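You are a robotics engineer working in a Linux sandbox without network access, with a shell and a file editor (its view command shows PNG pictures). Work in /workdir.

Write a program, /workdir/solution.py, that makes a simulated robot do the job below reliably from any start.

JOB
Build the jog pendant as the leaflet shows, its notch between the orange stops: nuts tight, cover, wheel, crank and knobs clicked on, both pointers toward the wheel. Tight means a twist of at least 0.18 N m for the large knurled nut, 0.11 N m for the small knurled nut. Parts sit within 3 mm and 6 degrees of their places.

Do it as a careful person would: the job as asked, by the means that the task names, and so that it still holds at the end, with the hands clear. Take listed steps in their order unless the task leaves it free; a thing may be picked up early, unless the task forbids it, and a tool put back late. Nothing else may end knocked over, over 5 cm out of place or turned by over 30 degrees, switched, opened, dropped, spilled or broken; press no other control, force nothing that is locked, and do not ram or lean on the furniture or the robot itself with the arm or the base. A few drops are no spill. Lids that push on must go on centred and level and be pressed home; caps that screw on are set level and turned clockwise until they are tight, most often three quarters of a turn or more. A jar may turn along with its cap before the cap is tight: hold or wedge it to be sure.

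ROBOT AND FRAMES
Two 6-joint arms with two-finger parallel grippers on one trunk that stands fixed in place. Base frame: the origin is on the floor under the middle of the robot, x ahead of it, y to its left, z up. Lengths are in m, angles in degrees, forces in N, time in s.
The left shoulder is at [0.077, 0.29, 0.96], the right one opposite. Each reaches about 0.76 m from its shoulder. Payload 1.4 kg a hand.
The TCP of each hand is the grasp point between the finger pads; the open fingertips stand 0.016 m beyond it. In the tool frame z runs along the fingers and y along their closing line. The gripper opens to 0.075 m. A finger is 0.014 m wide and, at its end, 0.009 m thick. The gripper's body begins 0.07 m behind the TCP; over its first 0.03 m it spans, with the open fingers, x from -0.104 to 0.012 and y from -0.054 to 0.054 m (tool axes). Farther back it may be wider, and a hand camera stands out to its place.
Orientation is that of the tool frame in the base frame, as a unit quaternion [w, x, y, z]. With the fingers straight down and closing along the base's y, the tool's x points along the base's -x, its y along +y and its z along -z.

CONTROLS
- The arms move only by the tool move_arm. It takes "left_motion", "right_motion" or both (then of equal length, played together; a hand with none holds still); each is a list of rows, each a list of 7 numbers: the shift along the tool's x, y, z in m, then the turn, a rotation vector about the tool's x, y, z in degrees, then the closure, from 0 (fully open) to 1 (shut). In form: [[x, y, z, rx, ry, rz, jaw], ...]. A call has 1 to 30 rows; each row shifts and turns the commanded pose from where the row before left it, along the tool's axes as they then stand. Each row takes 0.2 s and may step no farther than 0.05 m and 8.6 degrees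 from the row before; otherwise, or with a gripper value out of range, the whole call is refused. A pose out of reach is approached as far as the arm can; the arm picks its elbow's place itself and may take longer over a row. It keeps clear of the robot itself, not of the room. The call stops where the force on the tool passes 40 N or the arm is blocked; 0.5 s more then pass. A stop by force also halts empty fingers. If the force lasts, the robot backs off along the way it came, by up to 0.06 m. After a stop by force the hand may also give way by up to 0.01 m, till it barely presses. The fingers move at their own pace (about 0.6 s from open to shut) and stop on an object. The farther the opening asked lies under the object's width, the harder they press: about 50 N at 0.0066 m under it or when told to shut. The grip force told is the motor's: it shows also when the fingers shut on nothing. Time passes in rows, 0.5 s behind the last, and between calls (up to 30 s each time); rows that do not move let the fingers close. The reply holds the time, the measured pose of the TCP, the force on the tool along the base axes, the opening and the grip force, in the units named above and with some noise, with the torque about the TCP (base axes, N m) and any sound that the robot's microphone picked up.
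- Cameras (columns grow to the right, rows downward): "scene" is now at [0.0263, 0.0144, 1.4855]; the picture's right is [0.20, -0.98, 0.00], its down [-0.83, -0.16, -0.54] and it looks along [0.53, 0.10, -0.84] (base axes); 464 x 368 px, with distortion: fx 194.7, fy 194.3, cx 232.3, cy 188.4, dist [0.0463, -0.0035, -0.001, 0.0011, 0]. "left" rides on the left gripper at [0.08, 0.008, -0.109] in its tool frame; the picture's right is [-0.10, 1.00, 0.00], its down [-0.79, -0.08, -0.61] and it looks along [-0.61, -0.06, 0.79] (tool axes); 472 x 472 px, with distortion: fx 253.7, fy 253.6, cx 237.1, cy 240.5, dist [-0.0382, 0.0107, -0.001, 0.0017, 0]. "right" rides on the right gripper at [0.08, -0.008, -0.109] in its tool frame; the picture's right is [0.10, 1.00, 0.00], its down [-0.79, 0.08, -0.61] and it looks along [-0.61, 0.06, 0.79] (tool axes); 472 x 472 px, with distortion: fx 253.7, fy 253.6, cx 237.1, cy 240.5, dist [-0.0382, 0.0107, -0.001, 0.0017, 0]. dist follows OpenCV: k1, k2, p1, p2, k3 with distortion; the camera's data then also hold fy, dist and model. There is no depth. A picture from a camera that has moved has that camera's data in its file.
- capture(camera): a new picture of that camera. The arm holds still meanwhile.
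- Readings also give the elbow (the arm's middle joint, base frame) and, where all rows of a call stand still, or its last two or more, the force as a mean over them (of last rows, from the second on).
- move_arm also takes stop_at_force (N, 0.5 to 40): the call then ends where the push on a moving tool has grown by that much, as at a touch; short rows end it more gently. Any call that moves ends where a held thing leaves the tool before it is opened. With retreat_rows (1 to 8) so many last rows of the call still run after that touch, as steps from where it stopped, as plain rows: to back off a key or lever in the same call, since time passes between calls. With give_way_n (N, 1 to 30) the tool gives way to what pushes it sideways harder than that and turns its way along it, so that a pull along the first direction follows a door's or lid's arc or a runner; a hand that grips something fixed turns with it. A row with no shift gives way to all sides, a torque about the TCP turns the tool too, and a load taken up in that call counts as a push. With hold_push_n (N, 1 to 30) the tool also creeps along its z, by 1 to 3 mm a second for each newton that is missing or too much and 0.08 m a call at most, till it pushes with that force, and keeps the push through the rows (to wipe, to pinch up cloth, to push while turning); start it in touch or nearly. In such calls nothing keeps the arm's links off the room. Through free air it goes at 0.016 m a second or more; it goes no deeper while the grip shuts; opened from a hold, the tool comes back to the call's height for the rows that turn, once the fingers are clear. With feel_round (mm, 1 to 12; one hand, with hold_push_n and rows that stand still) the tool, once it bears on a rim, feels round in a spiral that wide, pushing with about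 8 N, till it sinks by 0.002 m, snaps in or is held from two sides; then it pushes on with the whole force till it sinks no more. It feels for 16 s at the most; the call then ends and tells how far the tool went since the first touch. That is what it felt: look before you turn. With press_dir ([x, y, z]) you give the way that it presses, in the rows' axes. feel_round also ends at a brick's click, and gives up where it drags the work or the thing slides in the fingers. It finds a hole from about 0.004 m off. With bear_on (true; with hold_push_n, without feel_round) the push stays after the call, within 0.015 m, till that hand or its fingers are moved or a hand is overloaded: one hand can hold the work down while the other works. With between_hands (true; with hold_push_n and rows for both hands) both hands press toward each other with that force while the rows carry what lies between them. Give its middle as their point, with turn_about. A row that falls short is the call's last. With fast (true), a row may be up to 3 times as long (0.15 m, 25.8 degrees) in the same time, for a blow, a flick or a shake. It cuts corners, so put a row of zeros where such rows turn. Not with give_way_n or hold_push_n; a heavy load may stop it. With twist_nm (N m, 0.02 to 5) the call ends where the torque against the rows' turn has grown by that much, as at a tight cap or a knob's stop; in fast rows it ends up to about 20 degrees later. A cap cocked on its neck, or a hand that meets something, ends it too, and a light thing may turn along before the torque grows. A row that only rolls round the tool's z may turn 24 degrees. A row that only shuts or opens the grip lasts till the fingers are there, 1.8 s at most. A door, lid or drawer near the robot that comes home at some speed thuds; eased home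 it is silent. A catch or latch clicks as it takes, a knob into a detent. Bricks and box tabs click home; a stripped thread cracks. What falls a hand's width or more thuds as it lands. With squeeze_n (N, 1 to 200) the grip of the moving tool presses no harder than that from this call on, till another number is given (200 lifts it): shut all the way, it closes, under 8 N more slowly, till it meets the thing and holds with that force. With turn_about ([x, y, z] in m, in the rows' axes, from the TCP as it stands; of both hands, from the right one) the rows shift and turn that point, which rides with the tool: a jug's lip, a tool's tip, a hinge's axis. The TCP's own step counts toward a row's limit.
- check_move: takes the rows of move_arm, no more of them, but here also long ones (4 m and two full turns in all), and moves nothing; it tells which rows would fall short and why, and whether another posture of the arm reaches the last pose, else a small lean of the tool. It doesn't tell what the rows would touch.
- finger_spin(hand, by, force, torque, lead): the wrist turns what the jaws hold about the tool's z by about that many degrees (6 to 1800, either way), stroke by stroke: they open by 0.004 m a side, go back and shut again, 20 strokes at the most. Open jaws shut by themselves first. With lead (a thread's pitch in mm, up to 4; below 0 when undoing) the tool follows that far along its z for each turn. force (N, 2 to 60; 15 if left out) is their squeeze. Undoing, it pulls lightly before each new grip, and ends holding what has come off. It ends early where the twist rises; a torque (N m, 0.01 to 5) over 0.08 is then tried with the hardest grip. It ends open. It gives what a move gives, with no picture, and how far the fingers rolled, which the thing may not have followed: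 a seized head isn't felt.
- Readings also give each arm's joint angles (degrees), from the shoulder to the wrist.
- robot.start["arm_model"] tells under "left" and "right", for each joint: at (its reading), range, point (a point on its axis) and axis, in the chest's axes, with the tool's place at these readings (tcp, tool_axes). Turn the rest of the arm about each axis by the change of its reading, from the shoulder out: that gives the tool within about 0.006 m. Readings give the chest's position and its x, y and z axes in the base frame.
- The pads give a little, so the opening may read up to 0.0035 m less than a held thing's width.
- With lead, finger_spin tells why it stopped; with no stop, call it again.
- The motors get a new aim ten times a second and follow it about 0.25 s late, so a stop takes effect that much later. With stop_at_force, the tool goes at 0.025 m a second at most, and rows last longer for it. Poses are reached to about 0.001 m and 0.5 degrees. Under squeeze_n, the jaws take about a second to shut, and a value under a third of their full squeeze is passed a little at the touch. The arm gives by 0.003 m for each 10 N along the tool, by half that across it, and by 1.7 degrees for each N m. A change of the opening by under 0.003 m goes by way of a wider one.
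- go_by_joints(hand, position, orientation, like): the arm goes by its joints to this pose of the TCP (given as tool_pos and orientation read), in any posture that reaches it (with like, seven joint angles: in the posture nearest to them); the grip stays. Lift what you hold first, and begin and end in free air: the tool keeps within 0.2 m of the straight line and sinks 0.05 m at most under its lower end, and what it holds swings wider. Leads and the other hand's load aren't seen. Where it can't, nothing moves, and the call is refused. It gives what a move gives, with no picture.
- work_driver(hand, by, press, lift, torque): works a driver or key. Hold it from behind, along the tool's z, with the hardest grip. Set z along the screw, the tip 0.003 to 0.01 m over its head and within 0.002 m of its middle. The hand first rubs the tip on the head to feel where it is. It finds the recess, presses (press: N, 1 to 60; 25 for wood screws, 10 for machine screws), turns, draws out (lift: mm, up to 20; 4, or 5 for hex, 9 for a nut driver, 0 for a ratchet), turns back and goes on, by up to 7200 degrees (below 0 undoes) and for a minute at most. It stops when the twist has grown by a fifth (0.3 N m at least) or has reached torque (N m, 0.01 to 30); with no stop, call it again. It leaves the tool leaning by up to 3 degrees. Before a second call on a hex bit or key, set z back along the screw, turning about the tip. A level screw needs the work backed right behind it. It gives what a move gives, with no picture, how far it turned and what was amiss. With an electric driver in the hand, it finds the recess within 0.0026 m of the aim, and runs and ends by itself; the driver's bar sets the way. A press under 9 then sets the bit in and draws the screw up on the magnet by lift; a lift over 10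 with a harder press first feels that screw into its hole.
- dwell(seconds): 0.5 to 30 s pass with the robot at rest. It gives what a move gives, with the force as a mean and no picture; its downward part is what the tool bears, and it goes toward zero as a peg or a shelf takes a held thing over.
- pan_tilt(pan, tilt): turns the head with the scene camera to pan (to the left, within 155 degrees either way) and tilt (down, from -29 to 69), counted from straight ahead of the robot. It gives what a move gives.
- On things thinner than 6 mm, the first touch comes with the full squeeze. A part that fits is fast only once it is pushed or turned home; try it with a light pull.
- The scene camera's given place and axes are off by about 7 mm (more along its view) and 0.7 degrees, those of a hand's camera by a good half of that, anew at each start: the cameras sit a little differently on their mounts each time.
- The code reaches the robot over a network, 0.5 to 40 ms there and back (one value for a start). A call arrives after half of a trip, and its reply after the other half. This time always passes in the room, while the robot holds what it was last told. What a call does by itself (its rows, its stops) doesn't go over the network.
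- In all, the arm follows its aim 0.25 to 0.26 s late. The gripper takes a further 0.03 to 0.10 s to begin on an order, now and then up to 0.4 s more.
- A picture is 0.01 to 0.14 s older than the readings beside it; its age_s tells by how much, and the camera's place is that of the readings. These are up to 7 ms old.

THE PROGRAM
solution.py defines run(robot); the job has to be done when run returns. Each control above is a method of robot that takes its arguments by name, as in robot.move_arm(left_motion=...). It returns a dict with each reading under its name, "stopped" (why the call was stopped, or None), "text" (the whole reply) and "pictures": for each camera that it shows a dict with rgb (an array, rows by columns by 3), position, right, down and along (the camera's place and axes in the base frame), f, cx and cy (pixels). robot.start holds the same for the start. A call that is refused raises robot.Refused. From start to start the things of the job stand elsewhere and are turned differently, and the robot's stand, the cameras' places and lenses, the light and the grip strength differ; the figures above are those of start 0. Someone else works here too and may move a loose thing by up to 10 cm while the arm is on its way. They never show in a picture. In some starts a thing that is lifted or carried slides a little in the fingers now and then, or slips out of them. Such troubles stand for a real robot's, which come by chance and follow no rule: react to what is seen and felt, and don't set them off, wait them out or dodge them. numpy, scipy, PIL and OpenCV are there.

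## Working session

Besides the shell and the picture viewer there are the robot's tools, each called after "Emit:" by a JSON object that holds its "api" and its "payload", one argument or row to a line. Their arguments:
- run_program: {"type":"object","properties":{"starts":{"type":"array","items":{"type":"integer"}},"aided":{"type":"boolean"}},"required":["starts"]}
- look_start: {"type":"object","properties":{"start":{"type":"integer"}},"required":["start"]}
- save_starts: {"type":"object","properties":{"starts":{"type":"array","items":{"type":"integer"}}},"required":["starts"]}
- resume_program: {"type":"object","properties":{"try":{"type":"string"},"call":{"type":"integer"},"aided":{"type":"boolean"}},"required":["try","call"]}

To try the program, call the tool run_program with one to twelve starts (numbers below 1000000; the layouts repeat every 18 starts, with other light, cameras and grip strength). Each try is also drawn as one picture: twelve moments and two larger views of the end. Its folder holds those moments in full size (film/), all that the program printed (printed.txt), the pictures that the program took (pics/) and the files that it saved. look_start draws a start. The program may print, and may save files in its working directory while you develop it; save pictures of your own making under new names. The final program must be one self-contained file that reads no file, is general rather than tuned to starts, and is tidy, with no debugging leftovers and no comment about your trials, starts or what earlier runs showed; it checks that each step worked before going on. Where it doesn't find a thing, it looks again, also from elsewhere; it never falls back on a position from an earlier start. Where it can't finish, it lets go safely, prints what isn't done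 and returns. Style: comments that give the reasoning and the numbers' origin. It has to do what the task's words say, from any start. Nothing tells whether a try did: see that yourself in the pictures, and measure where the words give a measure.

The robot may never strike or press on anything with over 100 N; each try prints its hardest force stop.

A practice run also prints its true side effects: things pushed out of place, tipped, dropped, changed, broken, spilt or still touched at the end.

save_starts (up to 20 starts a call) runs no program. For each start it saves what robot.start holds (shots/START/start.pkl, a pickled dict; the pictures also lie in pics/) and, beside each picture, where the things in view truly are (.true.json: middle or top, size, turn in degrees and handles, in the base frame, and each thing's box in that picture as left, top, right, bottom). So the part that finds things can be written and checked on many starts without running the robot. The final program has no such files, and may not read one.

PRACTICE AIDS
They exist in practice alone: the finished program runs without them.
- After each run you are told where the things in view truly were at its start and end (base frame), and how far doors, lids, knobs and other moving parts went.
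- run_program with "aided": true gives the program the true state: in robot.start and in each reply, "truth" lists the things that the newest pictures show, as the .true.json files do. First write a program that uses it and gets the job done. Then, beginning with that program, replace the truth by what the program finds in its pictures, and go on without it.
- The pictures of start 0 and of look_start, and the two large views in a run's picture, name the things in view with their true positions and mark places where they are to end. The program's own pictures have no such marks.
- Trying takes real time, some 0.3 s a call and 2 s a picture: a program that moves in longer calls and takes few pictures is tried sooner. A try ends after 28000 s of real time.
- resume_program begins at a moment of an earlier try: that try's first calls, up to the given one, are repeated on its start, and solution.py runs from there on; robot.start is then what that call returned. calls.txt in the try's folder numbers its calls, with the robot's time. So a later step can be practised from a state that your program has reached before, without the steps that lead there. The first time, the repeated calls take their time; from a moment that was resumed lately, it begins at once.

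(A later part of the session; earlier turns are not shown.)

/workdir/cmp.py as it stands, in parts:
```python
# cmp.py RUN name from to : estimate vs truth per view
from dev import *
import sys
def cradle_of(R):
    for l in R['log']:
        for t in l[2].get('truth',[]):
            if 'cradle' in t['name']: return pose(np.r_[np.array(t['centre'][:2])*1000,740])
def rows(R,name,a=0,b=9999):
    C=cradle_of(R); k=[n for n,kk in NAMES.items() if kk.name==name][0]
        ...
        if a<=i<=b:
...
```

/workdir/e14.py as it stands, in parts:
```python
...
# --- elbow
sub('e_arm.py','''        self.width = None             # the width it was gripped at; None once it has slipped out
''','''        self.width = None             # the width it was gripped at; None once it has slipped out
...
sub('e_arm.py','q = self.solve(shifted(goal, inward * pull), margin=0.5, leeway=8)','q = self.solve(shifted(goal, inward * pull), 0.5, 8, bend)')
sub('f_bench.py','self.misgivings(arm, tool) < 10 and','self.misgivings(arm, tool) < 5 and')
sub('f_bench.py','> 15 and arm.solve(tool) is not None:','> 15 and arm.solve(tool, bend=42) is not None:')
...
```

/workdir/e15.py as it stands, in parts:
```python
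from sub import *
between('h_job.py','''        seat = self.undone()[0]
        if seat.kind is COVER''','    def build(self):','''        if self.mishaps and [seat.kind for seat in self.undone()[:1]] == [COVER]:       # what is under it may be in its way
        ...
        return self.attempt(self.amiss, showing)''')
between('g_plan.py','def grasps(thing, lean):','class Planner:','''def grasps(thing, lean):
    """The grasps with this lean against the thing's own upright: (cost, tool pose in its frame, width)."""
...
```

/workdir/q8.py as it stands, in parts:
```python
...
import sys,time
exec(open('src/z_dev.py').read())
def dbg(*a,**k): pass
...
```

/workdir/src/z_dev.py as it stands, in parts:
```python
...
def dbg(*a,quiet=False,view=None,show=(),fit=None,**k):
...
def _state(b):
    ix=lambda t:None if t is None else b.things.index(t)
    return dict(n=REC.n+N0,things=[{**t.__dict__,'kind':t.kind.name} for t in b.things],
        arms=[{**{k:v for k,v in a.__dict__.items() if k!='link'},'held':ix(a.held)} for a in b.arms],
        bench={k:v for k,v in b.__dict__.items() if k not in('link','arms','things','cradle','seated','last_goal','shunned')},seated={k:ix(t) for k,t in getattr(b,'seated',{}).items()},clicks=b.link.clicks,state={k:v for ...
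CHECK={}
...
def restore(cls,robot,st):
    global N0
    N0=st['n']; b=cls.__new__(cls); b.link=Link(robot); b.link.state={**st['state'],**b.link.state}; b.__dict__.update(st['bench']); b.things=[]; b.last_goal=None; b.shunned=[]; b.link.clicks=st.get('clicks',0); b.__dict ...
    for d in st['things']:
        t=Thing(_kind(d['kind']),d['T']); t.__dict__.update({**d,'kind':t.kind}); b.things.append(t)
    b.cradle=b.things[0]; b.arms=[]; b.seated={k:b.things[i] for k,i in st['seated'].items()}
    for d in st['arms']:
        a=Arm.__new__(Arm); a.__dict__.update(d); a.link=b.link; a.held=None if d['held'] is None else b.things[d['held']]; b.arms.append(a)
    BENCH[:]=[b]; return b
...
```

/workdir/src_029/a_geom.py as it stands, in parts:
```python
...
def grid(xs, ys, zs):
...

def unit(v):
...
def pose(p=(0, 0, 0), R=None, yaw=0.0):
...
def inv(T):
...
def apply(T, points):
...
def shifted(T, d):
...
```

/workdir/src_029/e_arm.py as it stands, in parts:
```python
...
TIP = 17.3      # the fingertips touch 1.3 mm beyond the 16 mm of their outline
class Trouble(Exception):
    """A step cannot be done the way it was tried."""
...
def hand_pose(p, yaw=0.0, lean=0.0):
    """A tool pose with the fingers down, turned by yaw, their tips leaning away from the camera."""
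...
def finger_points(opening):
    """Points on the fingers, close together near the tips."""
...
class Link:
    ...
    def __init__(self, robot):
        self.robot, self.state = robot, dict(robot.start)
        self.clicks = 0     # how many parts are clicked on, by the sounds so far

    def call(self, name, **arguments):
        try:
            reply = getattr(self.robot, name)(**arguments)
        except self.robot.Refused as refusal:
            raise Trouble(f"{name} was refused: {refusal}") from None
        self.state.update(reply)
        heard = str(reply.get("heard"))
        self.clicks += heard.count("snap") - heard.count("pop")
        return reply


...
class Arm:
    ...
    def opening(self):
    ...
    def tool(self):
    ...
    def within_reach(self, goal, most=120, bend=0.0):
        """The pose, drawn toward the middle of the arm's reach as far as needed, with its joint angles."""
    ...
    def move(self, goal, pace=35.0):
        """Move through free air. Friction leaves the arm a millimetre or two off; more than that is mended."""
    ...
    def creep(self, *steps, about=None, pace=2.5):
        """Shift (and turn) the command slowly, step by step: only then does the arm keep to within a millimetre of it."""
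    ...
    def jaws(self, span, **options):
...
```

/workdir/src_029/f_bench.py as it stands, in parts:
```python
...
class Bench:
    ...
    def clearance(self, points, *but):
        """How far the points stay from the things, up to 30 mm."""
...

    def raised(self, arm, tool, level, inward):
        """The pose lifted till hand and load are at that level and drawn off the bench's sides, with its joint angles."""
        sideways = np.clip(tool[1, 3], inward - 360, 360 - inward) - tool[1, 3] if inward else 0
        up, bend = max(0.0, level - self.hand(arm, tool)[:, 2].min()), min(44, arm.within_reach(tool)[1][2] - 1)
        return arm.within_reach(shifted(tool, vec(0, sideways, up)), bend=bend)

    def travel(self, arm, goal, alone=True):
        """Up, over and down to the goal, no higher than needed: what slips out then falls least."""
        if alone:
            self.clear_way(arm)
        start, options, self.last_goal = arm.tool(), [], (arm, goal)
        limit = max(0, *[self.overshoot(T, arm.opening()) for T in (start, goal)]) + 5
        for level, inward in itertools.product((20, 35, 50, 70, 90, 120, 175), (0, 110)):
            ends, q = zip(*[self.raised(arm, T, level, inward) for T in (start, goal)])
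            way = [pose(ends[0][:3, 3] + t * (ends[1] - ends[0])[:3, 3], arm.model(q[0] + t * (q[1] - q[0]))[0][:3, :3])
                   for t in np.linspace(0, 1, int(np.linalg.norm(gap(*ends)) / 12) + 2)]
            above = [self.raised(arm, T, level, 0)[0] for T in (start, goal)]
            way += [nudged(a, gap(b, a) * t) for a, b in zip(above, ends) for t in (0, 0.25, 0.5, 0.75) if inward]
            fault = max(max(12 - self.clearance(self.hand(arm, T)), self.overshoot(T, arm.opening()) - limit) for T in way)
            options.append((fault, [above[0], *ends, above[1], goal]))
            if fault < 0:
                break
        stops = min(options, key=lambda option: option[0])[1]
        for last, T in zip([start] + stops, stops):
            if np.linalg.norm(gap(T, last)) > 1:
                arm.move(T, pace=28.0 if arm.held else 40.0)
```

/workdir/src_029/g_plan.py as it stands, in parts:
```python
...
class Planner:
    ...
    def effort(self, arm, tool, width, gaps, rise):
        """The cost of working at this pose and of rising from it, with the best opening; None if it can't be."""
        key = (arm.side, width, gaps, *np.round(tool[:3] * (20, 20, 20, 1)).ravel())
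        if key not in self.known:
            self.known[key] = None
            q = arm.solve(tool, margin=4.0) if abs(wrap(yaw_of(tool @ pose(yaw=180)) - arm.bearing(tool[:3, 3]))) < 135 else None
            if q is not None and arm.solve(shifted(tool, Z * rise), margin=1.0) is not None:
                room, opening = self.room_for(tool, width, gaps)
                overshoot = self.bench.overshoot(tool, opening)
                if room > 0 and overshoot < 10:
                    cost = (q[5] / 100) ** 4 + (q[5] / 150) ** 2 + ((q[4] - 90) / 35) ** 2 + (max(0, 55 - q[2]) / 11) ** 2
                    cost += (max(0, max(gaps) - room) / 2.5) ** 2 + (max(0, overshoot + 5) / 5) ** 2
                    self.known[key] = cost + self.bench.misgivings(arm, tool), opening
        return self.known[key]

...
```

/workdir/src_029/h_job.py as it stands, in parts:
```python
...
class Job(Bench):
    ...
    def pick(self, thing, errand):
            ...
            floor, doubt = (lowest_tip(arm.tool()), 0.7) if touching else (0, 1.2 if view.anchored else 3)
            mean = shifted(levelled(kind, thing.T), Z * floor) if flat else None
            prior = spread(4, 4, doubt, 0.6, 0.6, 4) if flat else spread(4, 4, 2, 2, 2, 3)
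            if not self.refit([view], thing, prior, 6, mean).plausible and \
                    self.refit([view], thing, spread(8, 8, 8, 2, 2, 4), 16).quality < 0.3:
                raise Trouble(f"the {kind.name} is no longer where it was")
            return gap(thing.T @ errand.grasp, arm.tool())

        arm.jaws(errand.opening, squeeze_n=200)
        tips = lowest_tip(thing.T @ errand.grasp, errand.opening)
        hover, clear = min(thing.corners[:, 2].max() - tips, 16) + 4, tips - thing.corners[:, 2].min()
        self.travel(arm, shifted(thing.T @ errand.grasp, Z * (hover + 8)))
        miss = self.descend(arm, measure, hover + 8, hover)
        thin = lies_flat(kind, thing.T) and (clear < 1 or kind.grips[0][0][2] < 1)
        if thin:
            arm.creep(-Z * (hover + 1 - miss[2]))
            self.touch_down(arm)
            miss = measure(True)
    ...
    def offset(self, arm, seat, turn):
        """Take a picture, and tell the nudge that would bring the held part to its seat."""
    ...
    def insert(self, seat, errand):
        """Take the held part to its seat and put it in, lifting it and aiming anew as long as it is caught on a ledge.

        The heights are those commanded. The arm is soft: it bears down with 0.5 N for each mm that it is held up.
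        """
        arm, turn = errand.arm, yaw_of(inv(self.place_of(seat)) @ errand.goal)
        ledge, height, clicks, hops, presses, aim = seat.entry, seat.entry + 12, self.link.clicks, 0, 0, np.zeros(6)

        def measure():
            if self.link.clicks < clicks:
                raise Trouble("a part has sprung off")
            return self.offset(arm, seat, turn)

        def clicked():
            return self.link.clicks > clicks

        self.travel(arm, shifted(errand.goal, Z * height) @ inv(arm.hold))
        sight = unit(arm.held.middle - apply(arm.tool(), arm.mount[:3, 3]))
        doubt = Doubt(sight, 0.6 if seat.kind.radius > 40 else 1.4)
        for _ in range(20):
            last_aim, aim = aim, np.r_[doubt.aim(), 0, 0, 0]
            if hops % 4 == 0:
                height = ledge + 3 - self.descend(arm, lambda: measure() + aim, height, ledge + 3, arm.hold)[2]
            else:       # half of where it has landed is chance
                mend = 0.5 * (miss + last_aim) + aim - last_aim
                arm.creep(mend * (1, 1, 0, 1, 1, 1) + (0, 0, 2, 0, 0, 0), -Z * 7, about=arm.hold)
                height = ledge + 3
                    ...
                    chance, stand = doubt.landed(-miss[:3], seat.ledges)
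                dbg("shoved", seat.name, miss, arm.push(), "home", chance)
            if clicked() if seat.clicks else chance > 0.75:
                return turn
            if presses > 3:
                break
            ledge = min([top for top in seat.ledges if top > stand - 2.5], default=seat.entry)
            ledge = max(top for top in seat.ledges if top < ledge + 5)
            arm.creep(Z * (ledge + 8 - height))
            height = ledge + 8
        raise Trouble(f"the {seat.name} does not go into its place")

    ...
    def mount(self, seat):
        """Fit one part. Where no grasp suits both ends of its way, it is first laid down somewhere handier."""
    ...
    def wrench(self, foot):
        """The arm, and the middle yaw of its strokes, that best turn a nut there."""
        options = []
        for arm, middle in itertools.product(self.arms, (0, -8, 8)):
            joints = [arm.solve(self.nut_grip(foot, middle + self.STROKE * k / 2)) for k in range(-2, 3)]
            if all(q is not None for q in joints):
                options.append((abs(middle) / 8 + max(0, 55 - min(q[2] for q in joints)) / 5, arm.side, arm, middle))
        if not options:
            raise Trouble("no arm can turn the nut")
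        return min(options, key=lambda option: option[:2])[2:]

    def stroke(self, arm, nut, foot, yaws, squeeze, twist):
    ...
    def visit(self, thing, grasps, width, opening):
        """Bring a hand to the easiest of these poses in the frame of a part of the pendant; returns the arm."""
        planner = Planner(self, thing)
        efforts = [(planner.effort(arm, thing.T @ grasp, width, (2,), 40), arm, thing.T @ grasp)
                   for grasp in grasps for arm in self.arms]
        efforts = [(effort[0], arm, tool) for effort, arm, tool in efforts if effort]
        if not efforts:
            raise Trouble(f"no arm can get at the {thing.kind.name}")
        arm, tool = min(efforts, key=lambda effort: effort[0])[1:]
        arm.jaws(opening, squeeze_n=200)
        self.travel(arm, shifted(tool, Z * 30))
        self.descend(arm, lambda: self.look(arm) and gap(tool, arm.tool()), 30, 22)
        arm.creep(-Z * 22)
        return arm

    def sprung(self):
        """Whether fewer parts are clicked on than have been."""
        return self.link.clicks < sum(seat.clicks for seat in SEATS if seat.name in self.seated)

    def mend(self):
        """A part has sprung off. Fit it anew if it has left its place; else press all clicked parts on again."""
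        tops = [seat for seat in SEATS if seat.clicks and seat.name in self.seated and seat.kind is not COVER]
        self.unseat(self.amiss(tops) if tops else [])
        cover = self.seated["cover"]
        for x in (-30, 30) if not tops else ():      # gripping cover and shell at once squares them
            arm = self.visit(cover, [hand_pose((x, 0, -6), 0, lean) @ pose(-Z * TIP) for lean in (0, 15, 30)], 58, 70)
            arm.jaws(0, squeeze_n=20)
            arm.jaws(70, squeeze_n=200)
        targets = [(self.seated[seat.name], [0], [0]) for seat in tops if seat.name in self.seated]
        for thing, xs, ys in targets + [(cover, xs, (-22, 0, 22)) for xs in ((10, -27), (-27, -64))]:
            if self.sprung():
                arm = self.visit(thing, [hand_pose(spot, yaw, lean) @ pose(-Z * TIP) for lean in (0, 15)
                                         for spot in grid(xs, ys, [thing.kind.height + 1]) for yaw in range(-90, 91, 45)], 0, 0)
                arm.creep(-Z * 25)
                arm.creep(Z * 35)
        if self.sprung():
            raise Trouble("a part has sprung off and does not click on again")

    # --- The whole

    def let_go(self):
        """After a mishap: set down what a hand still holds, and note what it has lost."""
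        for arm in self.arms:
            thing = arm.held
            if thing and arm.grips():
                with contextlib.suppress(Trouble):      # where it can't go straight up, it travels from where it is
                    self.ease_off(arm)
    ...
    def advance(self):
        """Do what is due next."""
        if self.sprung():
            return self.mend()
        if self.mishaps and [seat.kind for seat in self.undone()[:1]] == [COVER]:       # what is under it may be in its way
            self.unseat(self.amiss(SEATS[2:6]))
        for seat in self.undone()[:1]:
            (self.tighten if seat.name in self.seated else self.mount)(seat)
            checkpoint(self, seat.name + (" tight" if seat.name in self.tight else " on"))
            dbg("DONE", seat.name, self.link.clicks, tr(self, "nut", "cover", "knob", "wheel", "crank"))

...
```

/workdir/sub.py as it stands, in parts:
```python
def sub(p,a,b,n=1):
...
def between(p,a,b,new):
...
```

```bash
cd /workdir && cat src/c_parts.py; cat q22.py; cat q28.py; cat t_job.py
```

```text
# ---------------------------------------------------------------------------
# The things on the bench. Each has its origin under its middle and x toward the pendant's wheel end.
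# The sizes were measured from close-up pictures, to about 0.2 mm; edges are drawn where their bevels
# make them appear.
# ---------------------------------------------------------------------------

SWITCH_XS, ENCODER_X = (-44.0, -10.0), 46.0     # the three axes, from the shell's middle
BOARD_X, BOARD_TOP = 6.1, 1.6
POINTER = np.array([(-1.3, 2.25, 15.8), (8.2, 0, 15.8), (-1.3, -2.25, 15.8)])      # on top of a knob


def cradle_shape():
    def section(inner):
        return [(inner, 13.8), (inner + 7.85, 13.8), (inner + 7.85, 23), (inner + 1.7, 23), (inner, 19.8)]
    s = Shape()
    s.box(-94.8, 94.8, -49.95, 49.95, 3, 13.8)
    for sx, sy in itertools.product((-1, 1), repeat=2):
        s.prism(*[[(sx * x, sy * y, z) for x, z in section(78.7)] for y in (14.1, 28)])
        s.prism(*[[(sx * x, sy * y, z) for y, z in section(29.65)] for x in (50, 74)])
    s.paint("orange", (-69, -62, -55), (-34, 34), [22])
    s.paint("orange", [-83], (-23, -19, 19, 23), [22])
    s.paint("metal", range(-88, 89, 22), (-44, -10, 10, 44), [14])
    return s


def shell_shape():
    s = Shape()
    s.box(-78, 78, -29.05, 29.05, 0.45, 3, edges=False)
    s.rect(-78, 78, -29.05, 29.05, 0.45)
    s.box(75.4, 78, -29.05, 29.05, 0.45, 17.55, edges=False)
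    s.box(-78, -75.4, -29.05, 29.05, 0.45, 7.55, edges=False)
    for side in (-1, 1):
        s.box(-78, 78, side * 26.35, side * 29.05, 0.45, 17.55, edges=False)
        s.box(-78, -75.4, side * 6.6, side * 29.05, 0.45, 17.55, edges=False)
        for x in (-78, 78):
            s.line((x, side * 29.05, 0.45), (x, side * 29.05, 17.55))
    for x, y in ((78, 29.05), (75.4, 26.35)):
        half = [(x, y, 17.55), (-x, y, 17.55), (-x, 6.6, 17.55), (-x, 6.6, 7.55)]
        s.loop(half + [(a, -b, c) for a, b, c in half[::-1]])
    for x in (-54, -30, 3, 66):
        for edge in (x - 2.75, x + 2.75):
            s.line((edge, -26.35, 7), (edge, 26.35, 7))
    for x, y in ((3, 19), (-30, -19)):
        s.cone((x, y, 7), 4.4, 2.17, rims=(True, False))
        s.cone((x, y, 11.4), 3, 2.17, 1, rims=(False, True))
    s.paint("black", range(-66, 67, 22), (-12, 0, 12), [7])
    s.paint("black", range(-75, 76, 15), (-26, 26), [15])
    return s


def board_shape():
    s, top = Shape(), BOARD_TOP
    rim, wall = top + 4.7, top + 3.3        # the seats' rims slope inward
    s.box(-66.25, 66.25, -24.7, 24.7, 0, top, edges=False)
    s.rect(-66.25, 66.25, -24.7, 24.7, top - 0.2)
    s.box(2.45, 13.35, -12.1, 12.1, top, 16.9)
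    for x in vec(*SWITCH_XS) - BOARD_X:
        for half, z in ((12.8, rim), (12.8, top), (10.4, wall), (10.4, top)):
            s.rect(x - half, x + half, -half, half, z)
        for side in (-1, 1):
            s.box(x - 12.7, x + 12.7, side * 10.55, side * 12.7, top, wall, edges=False)
            s.box(x + side * 10.55, x + side * 12.7, -12.7, 12.7, top, wall, edges=False)
    x = ENCODER_X - BOARD_X
    for radius, z in ((21.3, rim), (21.3, top), (18.7, wall), (18.7, top)):
        s.circle(vec(x, 0, z), radius)
    for angle in range(0, 360, 45):
        s.solid([rot(Z * a) @ (r, 0, z) + x * X
                 for a in (angle, angle + 45) for r in (20.2, 21.7) for z in (top, wall)])
    for x, y in itertools.product(-59.3 + 7.52 * vec(0, 1, 2, 5, 6), (-18.6, 18.6)):      # solder pads
        s.rect(x - 1, x + 1, y - 2.2, y + 2.2, top + 0.2)
    s.paint("green", (-62, -41, -28, -8, 8, 18, 61), (-21.5, 21.5), [top])
    s.paint("green", (32, 40, 48), (-8, 8), [top])
    s.paint("pale", (5.5, 10.5), (-8, 0, 8), [17])
    return s


def add_spindle(s, bottom, radius, shoulder):
    """A threaded bushing with a chamfered shoulder, and the 6 mm shaft that stands 10 mm out of it."""
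    s.cone((0, 0, bottom), shoulder - 1.5 - bottom, radius, rims=(True, False))
    s.cone((0, 0, shoulder - 1.5), 1.5, radius, radius - 0.9, rims=(False, True))
    s.cone((0, 0, shoulder), 9.3, 3, rims=(False, False))
    s.cone((0, 0, shoulder + 9.3), 0.8, 3, 1.7, rims=(False, True))


def switch_shape():
    s = Shape()
    s.box(-9.8, 9.8, -9.8, 9.8, 0.4, 17.6)
    add_spindle(s, 17.6, 4.9, 29.7)
    s.paint("navy", (-7.5, 7.5), (-7.5, 7.5), [17.6])
    s.paint_round("navy", (9.8, 5), (9.8, 12), count=4)
    return s


def encoder_shape():
    s = Shape()
    s.cone((0, 0, 0.6), 17.2, 17.8)
    add_spindle(s, 17.8, 7, 36.1)
    s.paint_round("mirror", (11, 17.8), (15, 17.8))
    return s


def gland_shape():
    s = Shape()
    s.box(-5.9, 5.9, -9.4, 9.4, 0.3, 12.8)
    s.box(5.9, 10.5, -5.8, 5.8, 2, 11.9)
    s.box(10.5, 13.7, -9.4, 9.4, 0.3, 12.3)
    s.cone((-5.9, 0, 6.6), 16.2, 5.7, 4.15, axis=-X)
    s.paint("slate", (-3.5, 3.5, 11.5), (-6.5, 0, 6.5), [12.8])
    s.paint("slate", (-10, -14, -18), [0], [11.8])
    return s


def cover_shape():
    s = Shape()
    s.box(-78, 78, -29.05, 29.05, 0.3, 12.7)
    for x, radius in zip((*SWITCH_XS, ENCODER_X), (5.3, 5.3, 7.3)):
        s.circle(vec(x, 0, 12.7), radius)
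    s.paint("black", (-72, -58, -27, 8, 26, 58, 72), (-23, -10, 10, 23), [12.7])
    return s


def washer_shape(radius, hole, bottom, height, colour):
    s = Shape()
    s.tube((0, 0, bottom), height - bottom, hole, radius)
    s.paint_round(colour, *[(hole + share * (radius - hole), height) for share in (0.35, 0.65)])
    return s


def wheel_shape():
    s = Shape()
    s.cone((0, 0, 0.3), 11.55, 22.95, rims=(True, False))
    s.cone((0, 0, 11.85), 1.85, 22.95, 21.65)
    for radius in (4.8, 2.6):
        s.circle(vec(0, -15, 13.7), radius)
    s.paint("black", (-16, -9, 9, 16), (-8, 0, 8), [13.7])
    s.paint_round("brass", (3.7, 13.7), centre=(0, -15), count=8)
    return s


def knob_shape():
    s = Shape()
    s.cone((0, 0, 0.2), 14.1, 9.65)
    s.cone((0, 0, 14.3), 1.5, 9.65, 8.05, rims=(False, True))
    for _ in range(3):      # drawn thrice: it alone tells where the knob points
        s.loop(POINTER)
    s.paint("blue", (-3.5, 0, 3.5), (-5.5, 5.5), [15.8])
    s.paint("blue", [-5.5], (-2, 2), [15.8])
    s.paint("pale", (-0.5, 1, 2.5), [0], [15.8])
    return s


def crank_shape():
    s = Shape()
    s.cone((0, 0, 0), 7.4, 2.2, rims=(False, False))
    s.cone((0, 0, 7.4), 17.1, 5.3, 6, rims=(True, False))
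    s.cone((0, 0, 24.5), 1.8, 6, 4.2)
    s.paint_round("red", (5.5, 12), (5.9, 20), (2.5, 26.9), count=8)
    return s


def rest_shape():
    s = Shape()
    s.box(-60, 60, -33, 33, 0, 3)
    for x in (-47.7, 47.7):
        s.box(x - 3.8, x + 3.8, -33, 33, 3, 15.6)
    s.paint("grey", range(-30, 31, 15), (-27, -9, 9, 27), [3])
    s.paint("grey", (-47.7, 47.7), (-27, -9, 9, 27), [15.6])
    return s


def peg_shape():
    s = Shape()
    for bottom, top, radius in ((0, 3.5, 20), (3.5, 11.5, 12.8), (11.5, 16.3, 6.25)):
        s.cone((0, 0, bottom), top - bottom, radius)
    s.paint_round("grey", (17, 3.5), (10, 11.5), (3, 16.3), count=8)
    return s


def block_shape():
    s = Shape()
    s.box(-19.9, 19.9, -19.9, 19.9, 0.3, 13.8)
    s.circle(vec(0, 0, 13.8), 3)
    s.paint("grey", (-16, -6, 6, 16), (-16, -6, 6, 16), [13.8])
    return s


class Kind:
    """A kind of thing.

    turn: the smallest turn about z after which it looks the same (0 if round).
    grips: each the place of the fingertips, the width between them, the yaws of the tool that suit, and a cost.
    """

    def __init__(self, name, shape, turn, grips=(), count=1):
        self.name, self.shape, self.turn, self.grips, self.count = name, shape, turn, grips, count
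        shape.round = turn == 0
        shape.corners[shape.corners[:, 2] < 1.2, 2] = 0     # below the bevels
        self.height = shape.corners[:, 2].max()
        self.radius = np.linalg.norm(shape.corners[:, :2], axis=1).max()
        self.middle = Z * self.height / 2
        self.envelope = ConvexHull(shape.corners).equations
        self.skin = np.vstack([shape.points[::2], shape.corners[ConvexHull(shape.corners).vertices]])
        self.stances, self.may_lean = [pose()], False


ACROSS, ALONG, ALL_ROUND = (0, 180), (90, 270), range(0, 360, 15)
ROUGH = 6       # the cost of a grip that only serves to get a thing out of a corner
LENGTHWISE = [(0, 0), (-22, 0.5), (22, 0.5), (-45, ROUGH), (45, ROUGH), (-62, ROUGH + 2), (62, ROUGH + 2)]


def rim_grips(width):
    """A thin round thing is best taken with the fingertips at its very bottom."""
    return [((0, 0, 0.3), width, ALL_ROUND, 0), ((0, 0, 2), width, ALL_ROUND, 3)]


CRADLE = Kind("cradle", cradle_shape(), 360)
SHELL = Kind("back shell", shell_shape(), 360,
             [((x, 0, 5), 57.7, ACROSS, cost) for x, cost in LENGTHWISE]
             + [((20, y, 8.5), 2.7, ACROSS, ROUGH) for y in (-27.7, 27.7)])    # by one wall
BOARD = Kind("circuit board", board_shape(), 360, [((7.9, 0, 6), 23.8, ACROSS, 0), ((7.9, 0, 9), 10.8, ALONG, 0.5)])
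SWITCH = Kind("rotary switch", switch_shape(), 90,
              [((0, 0, 8), 19.8, ACROSS + ALONG, 0), ((0, 0, 20), 9.8, ALL_ROUND, ROUGH)], count=2)
ENCODER = Kind("encoder", encoder_shape(), 0, [((0, 0, 10.5), 35, ALL_ROUND, 0)])
GLAND = Kind("cable gland", gland_shape(), 360,
             [((-2, 0, 6), 18.8, ACROSS, 0), ((-4.2, 0, 1.5), 35.8, ALONG, ROUGH),
              ((-2, 0, 5), 33, (25, 40, 140, 155, 205, 220, 320, 335), ROUGH + 2)])     # askew, by its corners
COVER = Kind("front cover", cover_shape(), 360, [((x, 0, 2), 57.8, ACROSS, cost) for x, cost in LENGTHWISE])
RING = Kind("scale ring", washer_shape(26.95, 7.9, 1.1, 5, "metal"), 0, rim_grips(54.8))
SMALL_NUT = Kind("small nut", washer_shape(11.2, 5.55, 0.2, 7.65, "metal"), 0, rim_grips(22.3), count=2)
LARGE_NUT = Kind("large nut", washer_shape(12.9, 7.35, 0.9, 7.8, "brass"), 0, rim_grips(25.1))
WHEEL = Kind("hand wheel", wheel_shape(), 360, rim_grips(45.6))
KNOB = Kind("knob", knob_shape(), 360, [((0, 0, 3), 19.8, ALL_ROUND, 0)], count=2)
CRANK = Kind("crank", crank_shape(), 0, [((0, 0, 13), 12, ALL_ROUND, 0)])
REST = Kind("board rest", rest_shape(), 180)
PEG = Kind("ring peg", peg_shape(), 0)
BLOCK = Kind("crank block", block_shape(), 90)
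LOOSE_KINDS = [SHELL, BOARD, SWITCH, ENCODER, GLAND, COVER, RING, SMALL_NUT, LARGE_NUT, WHEEL, KNOB, CRANK,
               REST, PEG, BLOCK]
BOARD.may_lean = RING.may_lean = LARGE_NUT.may_lean = True
BOARD.stances.append(pose(Z * 12))
RING.stances.append(pose(Z * 12))
CRANK.stances.append(pose((-13, 0, 4.8), rot(Y * 86.5)))
# dry run of the whole plan per layout (no perception)
from q11 import *
np.set_printoptions(precision=0,suppress=True,linewidth=200)
class Dry(Job):
    def fetch(s,kind):
        if not s.loose(kind): raise KeyError(kind.name)
        return min(s.loose(kind), key=lambda t: np.linalg.norm(t.middle))
    def inspect(s,t,a): return True
    def shift(s,t,e):
        s.out.append(f"relay {t.kind.name.split()[-1]} {e.arm.side[0]} {e.cost:.0f}"); t.T=levelled(t.kind,e.goal)
    def pick(s,t,e): s.t,s.e=t,e
    def insert(s,seat,e): return 0
    def confirm(s,seat,arm,turn):
        t,e=s.t,s.e; t.T=e.goal; t.fixed=True; s.seated[seat.name]=t
        q=arm.solve(e.goal@e.grasp)
        if e.cost>5 or arm.side!='left': s.out.append(f"{seat.name} {arm.side[0]} {e.cost:.0f} l{180-tilt_of(e.goal@e.grasp):.0f} el{q[2]:.0f}")
for s in map(int,sys.argv[1:]):
    j=bench(s); j.__class__=Dry; j.out=[]; t0=time.time()
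    for seat in SEATS:
        try: j.mount(seat)
        except KeyError as e:
            j.out.append('absent '+str(e)); t=Thing(seat.kind,j.place_of(seat)); t.fixed=True; j.things.append(t); j.seated[seat.name]=t
        except Trouble as e:
            j.out.append('TROUBLE '+str(e)); t=j.loose(seat.kind)[0]; t.T=j.place_of(seat); t.fixed=True; j.seated[seat.name]=t
        if seat.twist:
            try: a,m=j.wrench(j.place_of(seat)[:3,3]); j.out+=[f'wrench {a.side} {m}'] if a.side!='left' else []
            except Trouble as e: j.out.append('TROUBLE '+str(e))
    print(s,'%.0fs'%(time.time()-t0),' | '.join(j.out),flush=True)
from q8 import *
np.set_printoptions(precision=1,suppress=True,linewidth=200)
R=load_rec('029_start8'); V={i:getview(R,i) for i in (224,225,226)}
v=V[224]; j=[i for i,(n,T) in enumerate(v.named) if n=='scale ring'][0]; bodies=v.things[:j]+v.things[j+1:]
print([(n,T[:3,3]) for n,T in v.named if 'nut' in n])
import dev
_loc=locate
def locate(*a,**k):
    f=_loc(*a,**k); print('   ',len(a[0]),'%.2f'%f.quality,f.T[:3,3],'%.0f'%tilt_of(f.T),'%.1f'%sunk(apply(f.T,RING.skin),bodies,mat=False)); return f
examine.__globals__['locate']=locate
for ids in ((225,224),(226,225,224)):
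    t=examine([V[i] for i in ids],RING,v.named[j][1],bodies,9,True); print(ids,t.quality,t.T[:3,3],tilt_of(t.T))
_run=run
def run(robot): dev_run(robot,_run)
```

```bash
cd /workdir && python3 q23.py 029_start1 029_start3 029_start12 029_start15 029_start4 028_start11 2>&1 | cut -c1-220 | tail -70
```

```text
== 029_start1
0 ask 0.17 944:0.19 1016:0.04 1073:S-0.04 1074:S-0.03
1 ask 0.17 953:0.13 1012:0.07 1065:0.10 1078:0.14 1077:S-0.11 1078:S0.06
2 ask 0.26 997:0.17 1056:0.00 1093:0.23 1108:S0.13POP 1106:S-0.03POP
== 029_start3
0 ask 0.17 984:0.12 1043:0.10 1076:S-0.01 1077:S0.00
1 ask 0.17 982:0.09 1041:0.10 1071:S0.01 1079:S-0.04
2 ask 0.26 994:0.05 1055:0.05 1092:S0.02 1103:S0.00 1109:S0.15POP
== 029_start12
0 ask 0.17 936:0.11 996:0.00 1056:0.12 1074:S-0.06 1080:S0.07
1 ask 0.17 950:0.07 1010:0.04 1069:0.20 1074:S0.02 1080:S-0.02
2 ask 0.26 957:0.09 1017:0.05 1077:0.20 1098:S0.11POP 1099:S-0.01 1102:S0.15POP 1102:S0.11POP 1102:S0.11POP 1109:S0.10POP 1106:S0.01 1106:S0.00
== 029_start15
0 ask 0.17 950:0.10 1010:0.07 1068:0.18 1080:S-0.01 1080:S0.02
1 ask 0.17 949:0.09 1008:0.06 1067:0.13 1073:S-0.05 1080:S0.02
== 029_start4
0 ask 0.17 1001:0.09 1061:0.13 1072:S-0.02 1075:S-0.06
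1 ask 0.17 954:0.06 1013:0.06 1071:0.18 1074:S-0.03 1075:S-0.02
2 ask 0.26 973:0.08 1033:0.05 1091:0.23 1094:S0.04 1094:S0.02
== 028_start11
0 ask 0.15 957:0.05 1017:0.09 1070:0.18 1071:S0.00 1071:S-0.05 1070:S0.00 1070:S-0.01 1051:-0.06 1069:S-0.02 1071:S-0.02
1 ask 0.15 961:0.06 1021:0.08 1071:S-0.04 1072:S-0.06
2 ask 0.22 961:0.09 1022:0.06 1081:0.14 1090:S-0.08 1092:S0.02 1092:S-0.02 1092:S-0.01 1092:S-0.03 1092:S0.02 1074:-0.10 1090:S0.00 1091:S0.03
```

```bash
cd /workdir && cat > ed1.py <<'EOF'
from sub import *
# sounds
sub('e_arm.py','''        self.clicks = 0     # how many parts are clicked on, by the sounds so far
''','''        self.snaps = self.pops = 0      # how often a part was heard to click on, and to spring off
''')
sub('e_arm.py','''        self.clicks += heard.count("snap") - heard.count("pop")
''','''        self.snaps, self.pops = self.snaps + heard.count("snap"), self.pops + heard.count("pop")
''')
sub('h_job.py','return self.link.clicks < sum(','return self.link.snaps - self.link.pops < sum(')
sub('h_job.py','dbg("DONE", seat.name, self.link.clicks,','dbg("DONE", seat.name, self.link.snaps, self.link.pops,')
sub('z_dev.py',"clicks=b.link.clicks","clicks=b.link.snaps-b.link.pops")
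sub('z_dev.py',"b.link.clicks=st.get('clicks',0)","b.link.snaps=st.get('clicks',0)")
# insert
sub('h_job.py','''        ledge, height, clicks, hops, presses, aim = seat.entry, seat.entry + 12, self.link.clicks, 0, 0, np.zeros(6)

        def measure():
            if self.link.clicks < clicks:
                raise Trouble("a part has sprung off")
            return self.offset(arm, seat, turn)

        def clicked():
            return self.link.clicks > clicks

        self.travel(arm, shifted(errand.goal, Z * height) @ inv(arm.hold))
        sight = unit(arm.held.middle - apply(arm.tool(), arm.mount[:3, 3]))
''','''        ledge, height, snaps, hops, presses, aim = seat.entry, seat.entry + 12, self.link.snaps, 0, 0, np.zeros(6)

        def measure():
            return self.offset(arm, seat, turn)

        def clicked():
            return self.link.snaps > snaps

        self.travel(arm, shifted(errand.goal, Z * height) @ inv(arm.hold))
        sight = arm.tool()[:3, :3] @ unit(apply(arm.hold, seat.kind.middle) - arm.mount[:3, 3])
''')
sub('h_job.py','''            arm.creep(Z * (ledge + 8 - height))
            height = ledge + 8
''','''            pops = self.link.pops
            arm.creep(Z * (ledge + 8 - height))
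            if self.link.pops > pops:       # it was fast after all, and has taken another part up with it
                arm.creep(-Z * (ledge + 8 - height))
                return turn
            height = ledge + 8
''')
# opening
sub('f_bench.py','''    def raised(self, arm, tool, level, inward):''','''    def open_to(self, arm, opening):
        """Give the empty fingers this opening, after rising as far as they need to move freely."""
        swept = np.vstack([finger_points(round(span)) for span in np.linspace(arm.opening(), opening, 8)])
        rise = next((up for up in range(0, 80, 10) if self.clearance(apply(shifted(arm.tool(), Z * up), swept)) > 6), 80)
        if rise:
            arm.move(arm.within_reach(shifted(arm.tool(), Z * rise))[0])
        arm.jaws(opening, squeeze_n=200)

    def raised(self, arm, tool, level, inward):''')
sub('h_job.py','''        arm.jaws(opening, squeeze_n=200)
        self.travel(arm, shifted(tool, Z * 30))''','''        self.open_to(arm, opening)
        self.travel(arm, shifted(tool, Z * 30))''')
sub('h_job.py','''        arm.jaws(errand.opening, squeeze_n=200)
        tips =''','''        self.open_to(arm, errand.opening)
        tips =''')
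sub('f_bench.py','''            ends, q = zip(*[self.raised(arm, T, level, inward) for T in (start, goal)])
''','''            try:
                ends, q = zip(*[self.raised(arm, T, level, inward) for T in (start, goal)])
                above = [self.raised(arm, T, level, 0)[0] for T in (start, goal)]
            except Trouble:
                continue
''')
sub('f_bench.py','''            above = [self.raised(arm, T, level, 0)[0] for T in (start, goal)]
            way +=''','''            way +=''')
sub('f_bench.py','''        stops = min(options, key=lambda option: option[0])[1]
''','''        if not options:
            raise Trouble(f"the {arm.side} arm finds no way to {np.round(goal[:3, 3])}")
        stops = min(options, key=lambda option: option[0])[1]
''')
# elbow
sub('g_plan.py','(max(0, 55 - q[2]) / 11) ** 2','(max(0, 56 - q[2]) / 8) ** 2')
# mend
between('h_job.py','''        cover = self.seated["cover"]
        for x in (-30, 30) if not tops''','''    # --- The whole''','''        cover = self.seated["cover"]
        targets = [(self.seated[seat.name], [0], [0]) for seat in tops if seat.name in self.seated]
        for thing, xs, ys in targets + [(cover, xs, (-22, 0, 22)) for xs in ((10, -27), (-27, -64))]:
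            if self.sprung():
                arm = self.visit(thing, [hand_pose(spot, yaw, lean) @ pose(-Z * TIP) for lean in (0, 15)
                                         for spot in grid(xs, ys, [thing.kind.height + 1]) for yaw in range(-90, 91, 45)], 0, 0)
                arm.creep(-Z * 25)
                arm.creep(Z * 35)
        if self.sprung():
            for x in (-30, 30) if not tops else ():      # gripping cover and shell at once squares them for the next try
                arm = self.visit(cover, [hand_pose((x, 0, -6), 0, lean) @ pose(-Z * TIP) for lean in (0, 15, 30)], 58, 70)
                arm.jaws(0, squeeze_n=20)
                arm.jaws(70, squeeze_n=200)
            raise Trouble("a part has sprung off and does not click on again")

''')
EOF
python3 ed1.py; cat sub.py; grep -n "The whole" -B3 -A3 src/h_job.py
```

```text
def sub(p,a,b,n=1):
    p='/workdir/src/'+p; s=open(p).read(); assert s.count(a)>=1,(p,a); open(p,'w').write(s.replace(a,b))
def between(p,a,b,new):
    p='/workdir/src/'+p; s=open(p).read(); i=s.index(a); j=s.index(b,i) if b else len(s); open(p,'w').write(s[:i]+new+s[j:])
637-                arm.jaws(70, squeeze_n=200)
638-            raise Trouble("a part has sprung off and does not click on again")
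639-
640:    # --- The whole
641-
642-    def let_go(self):
643-        """After a mishap: set down what a hand still holds, and note what it has lost."""
```

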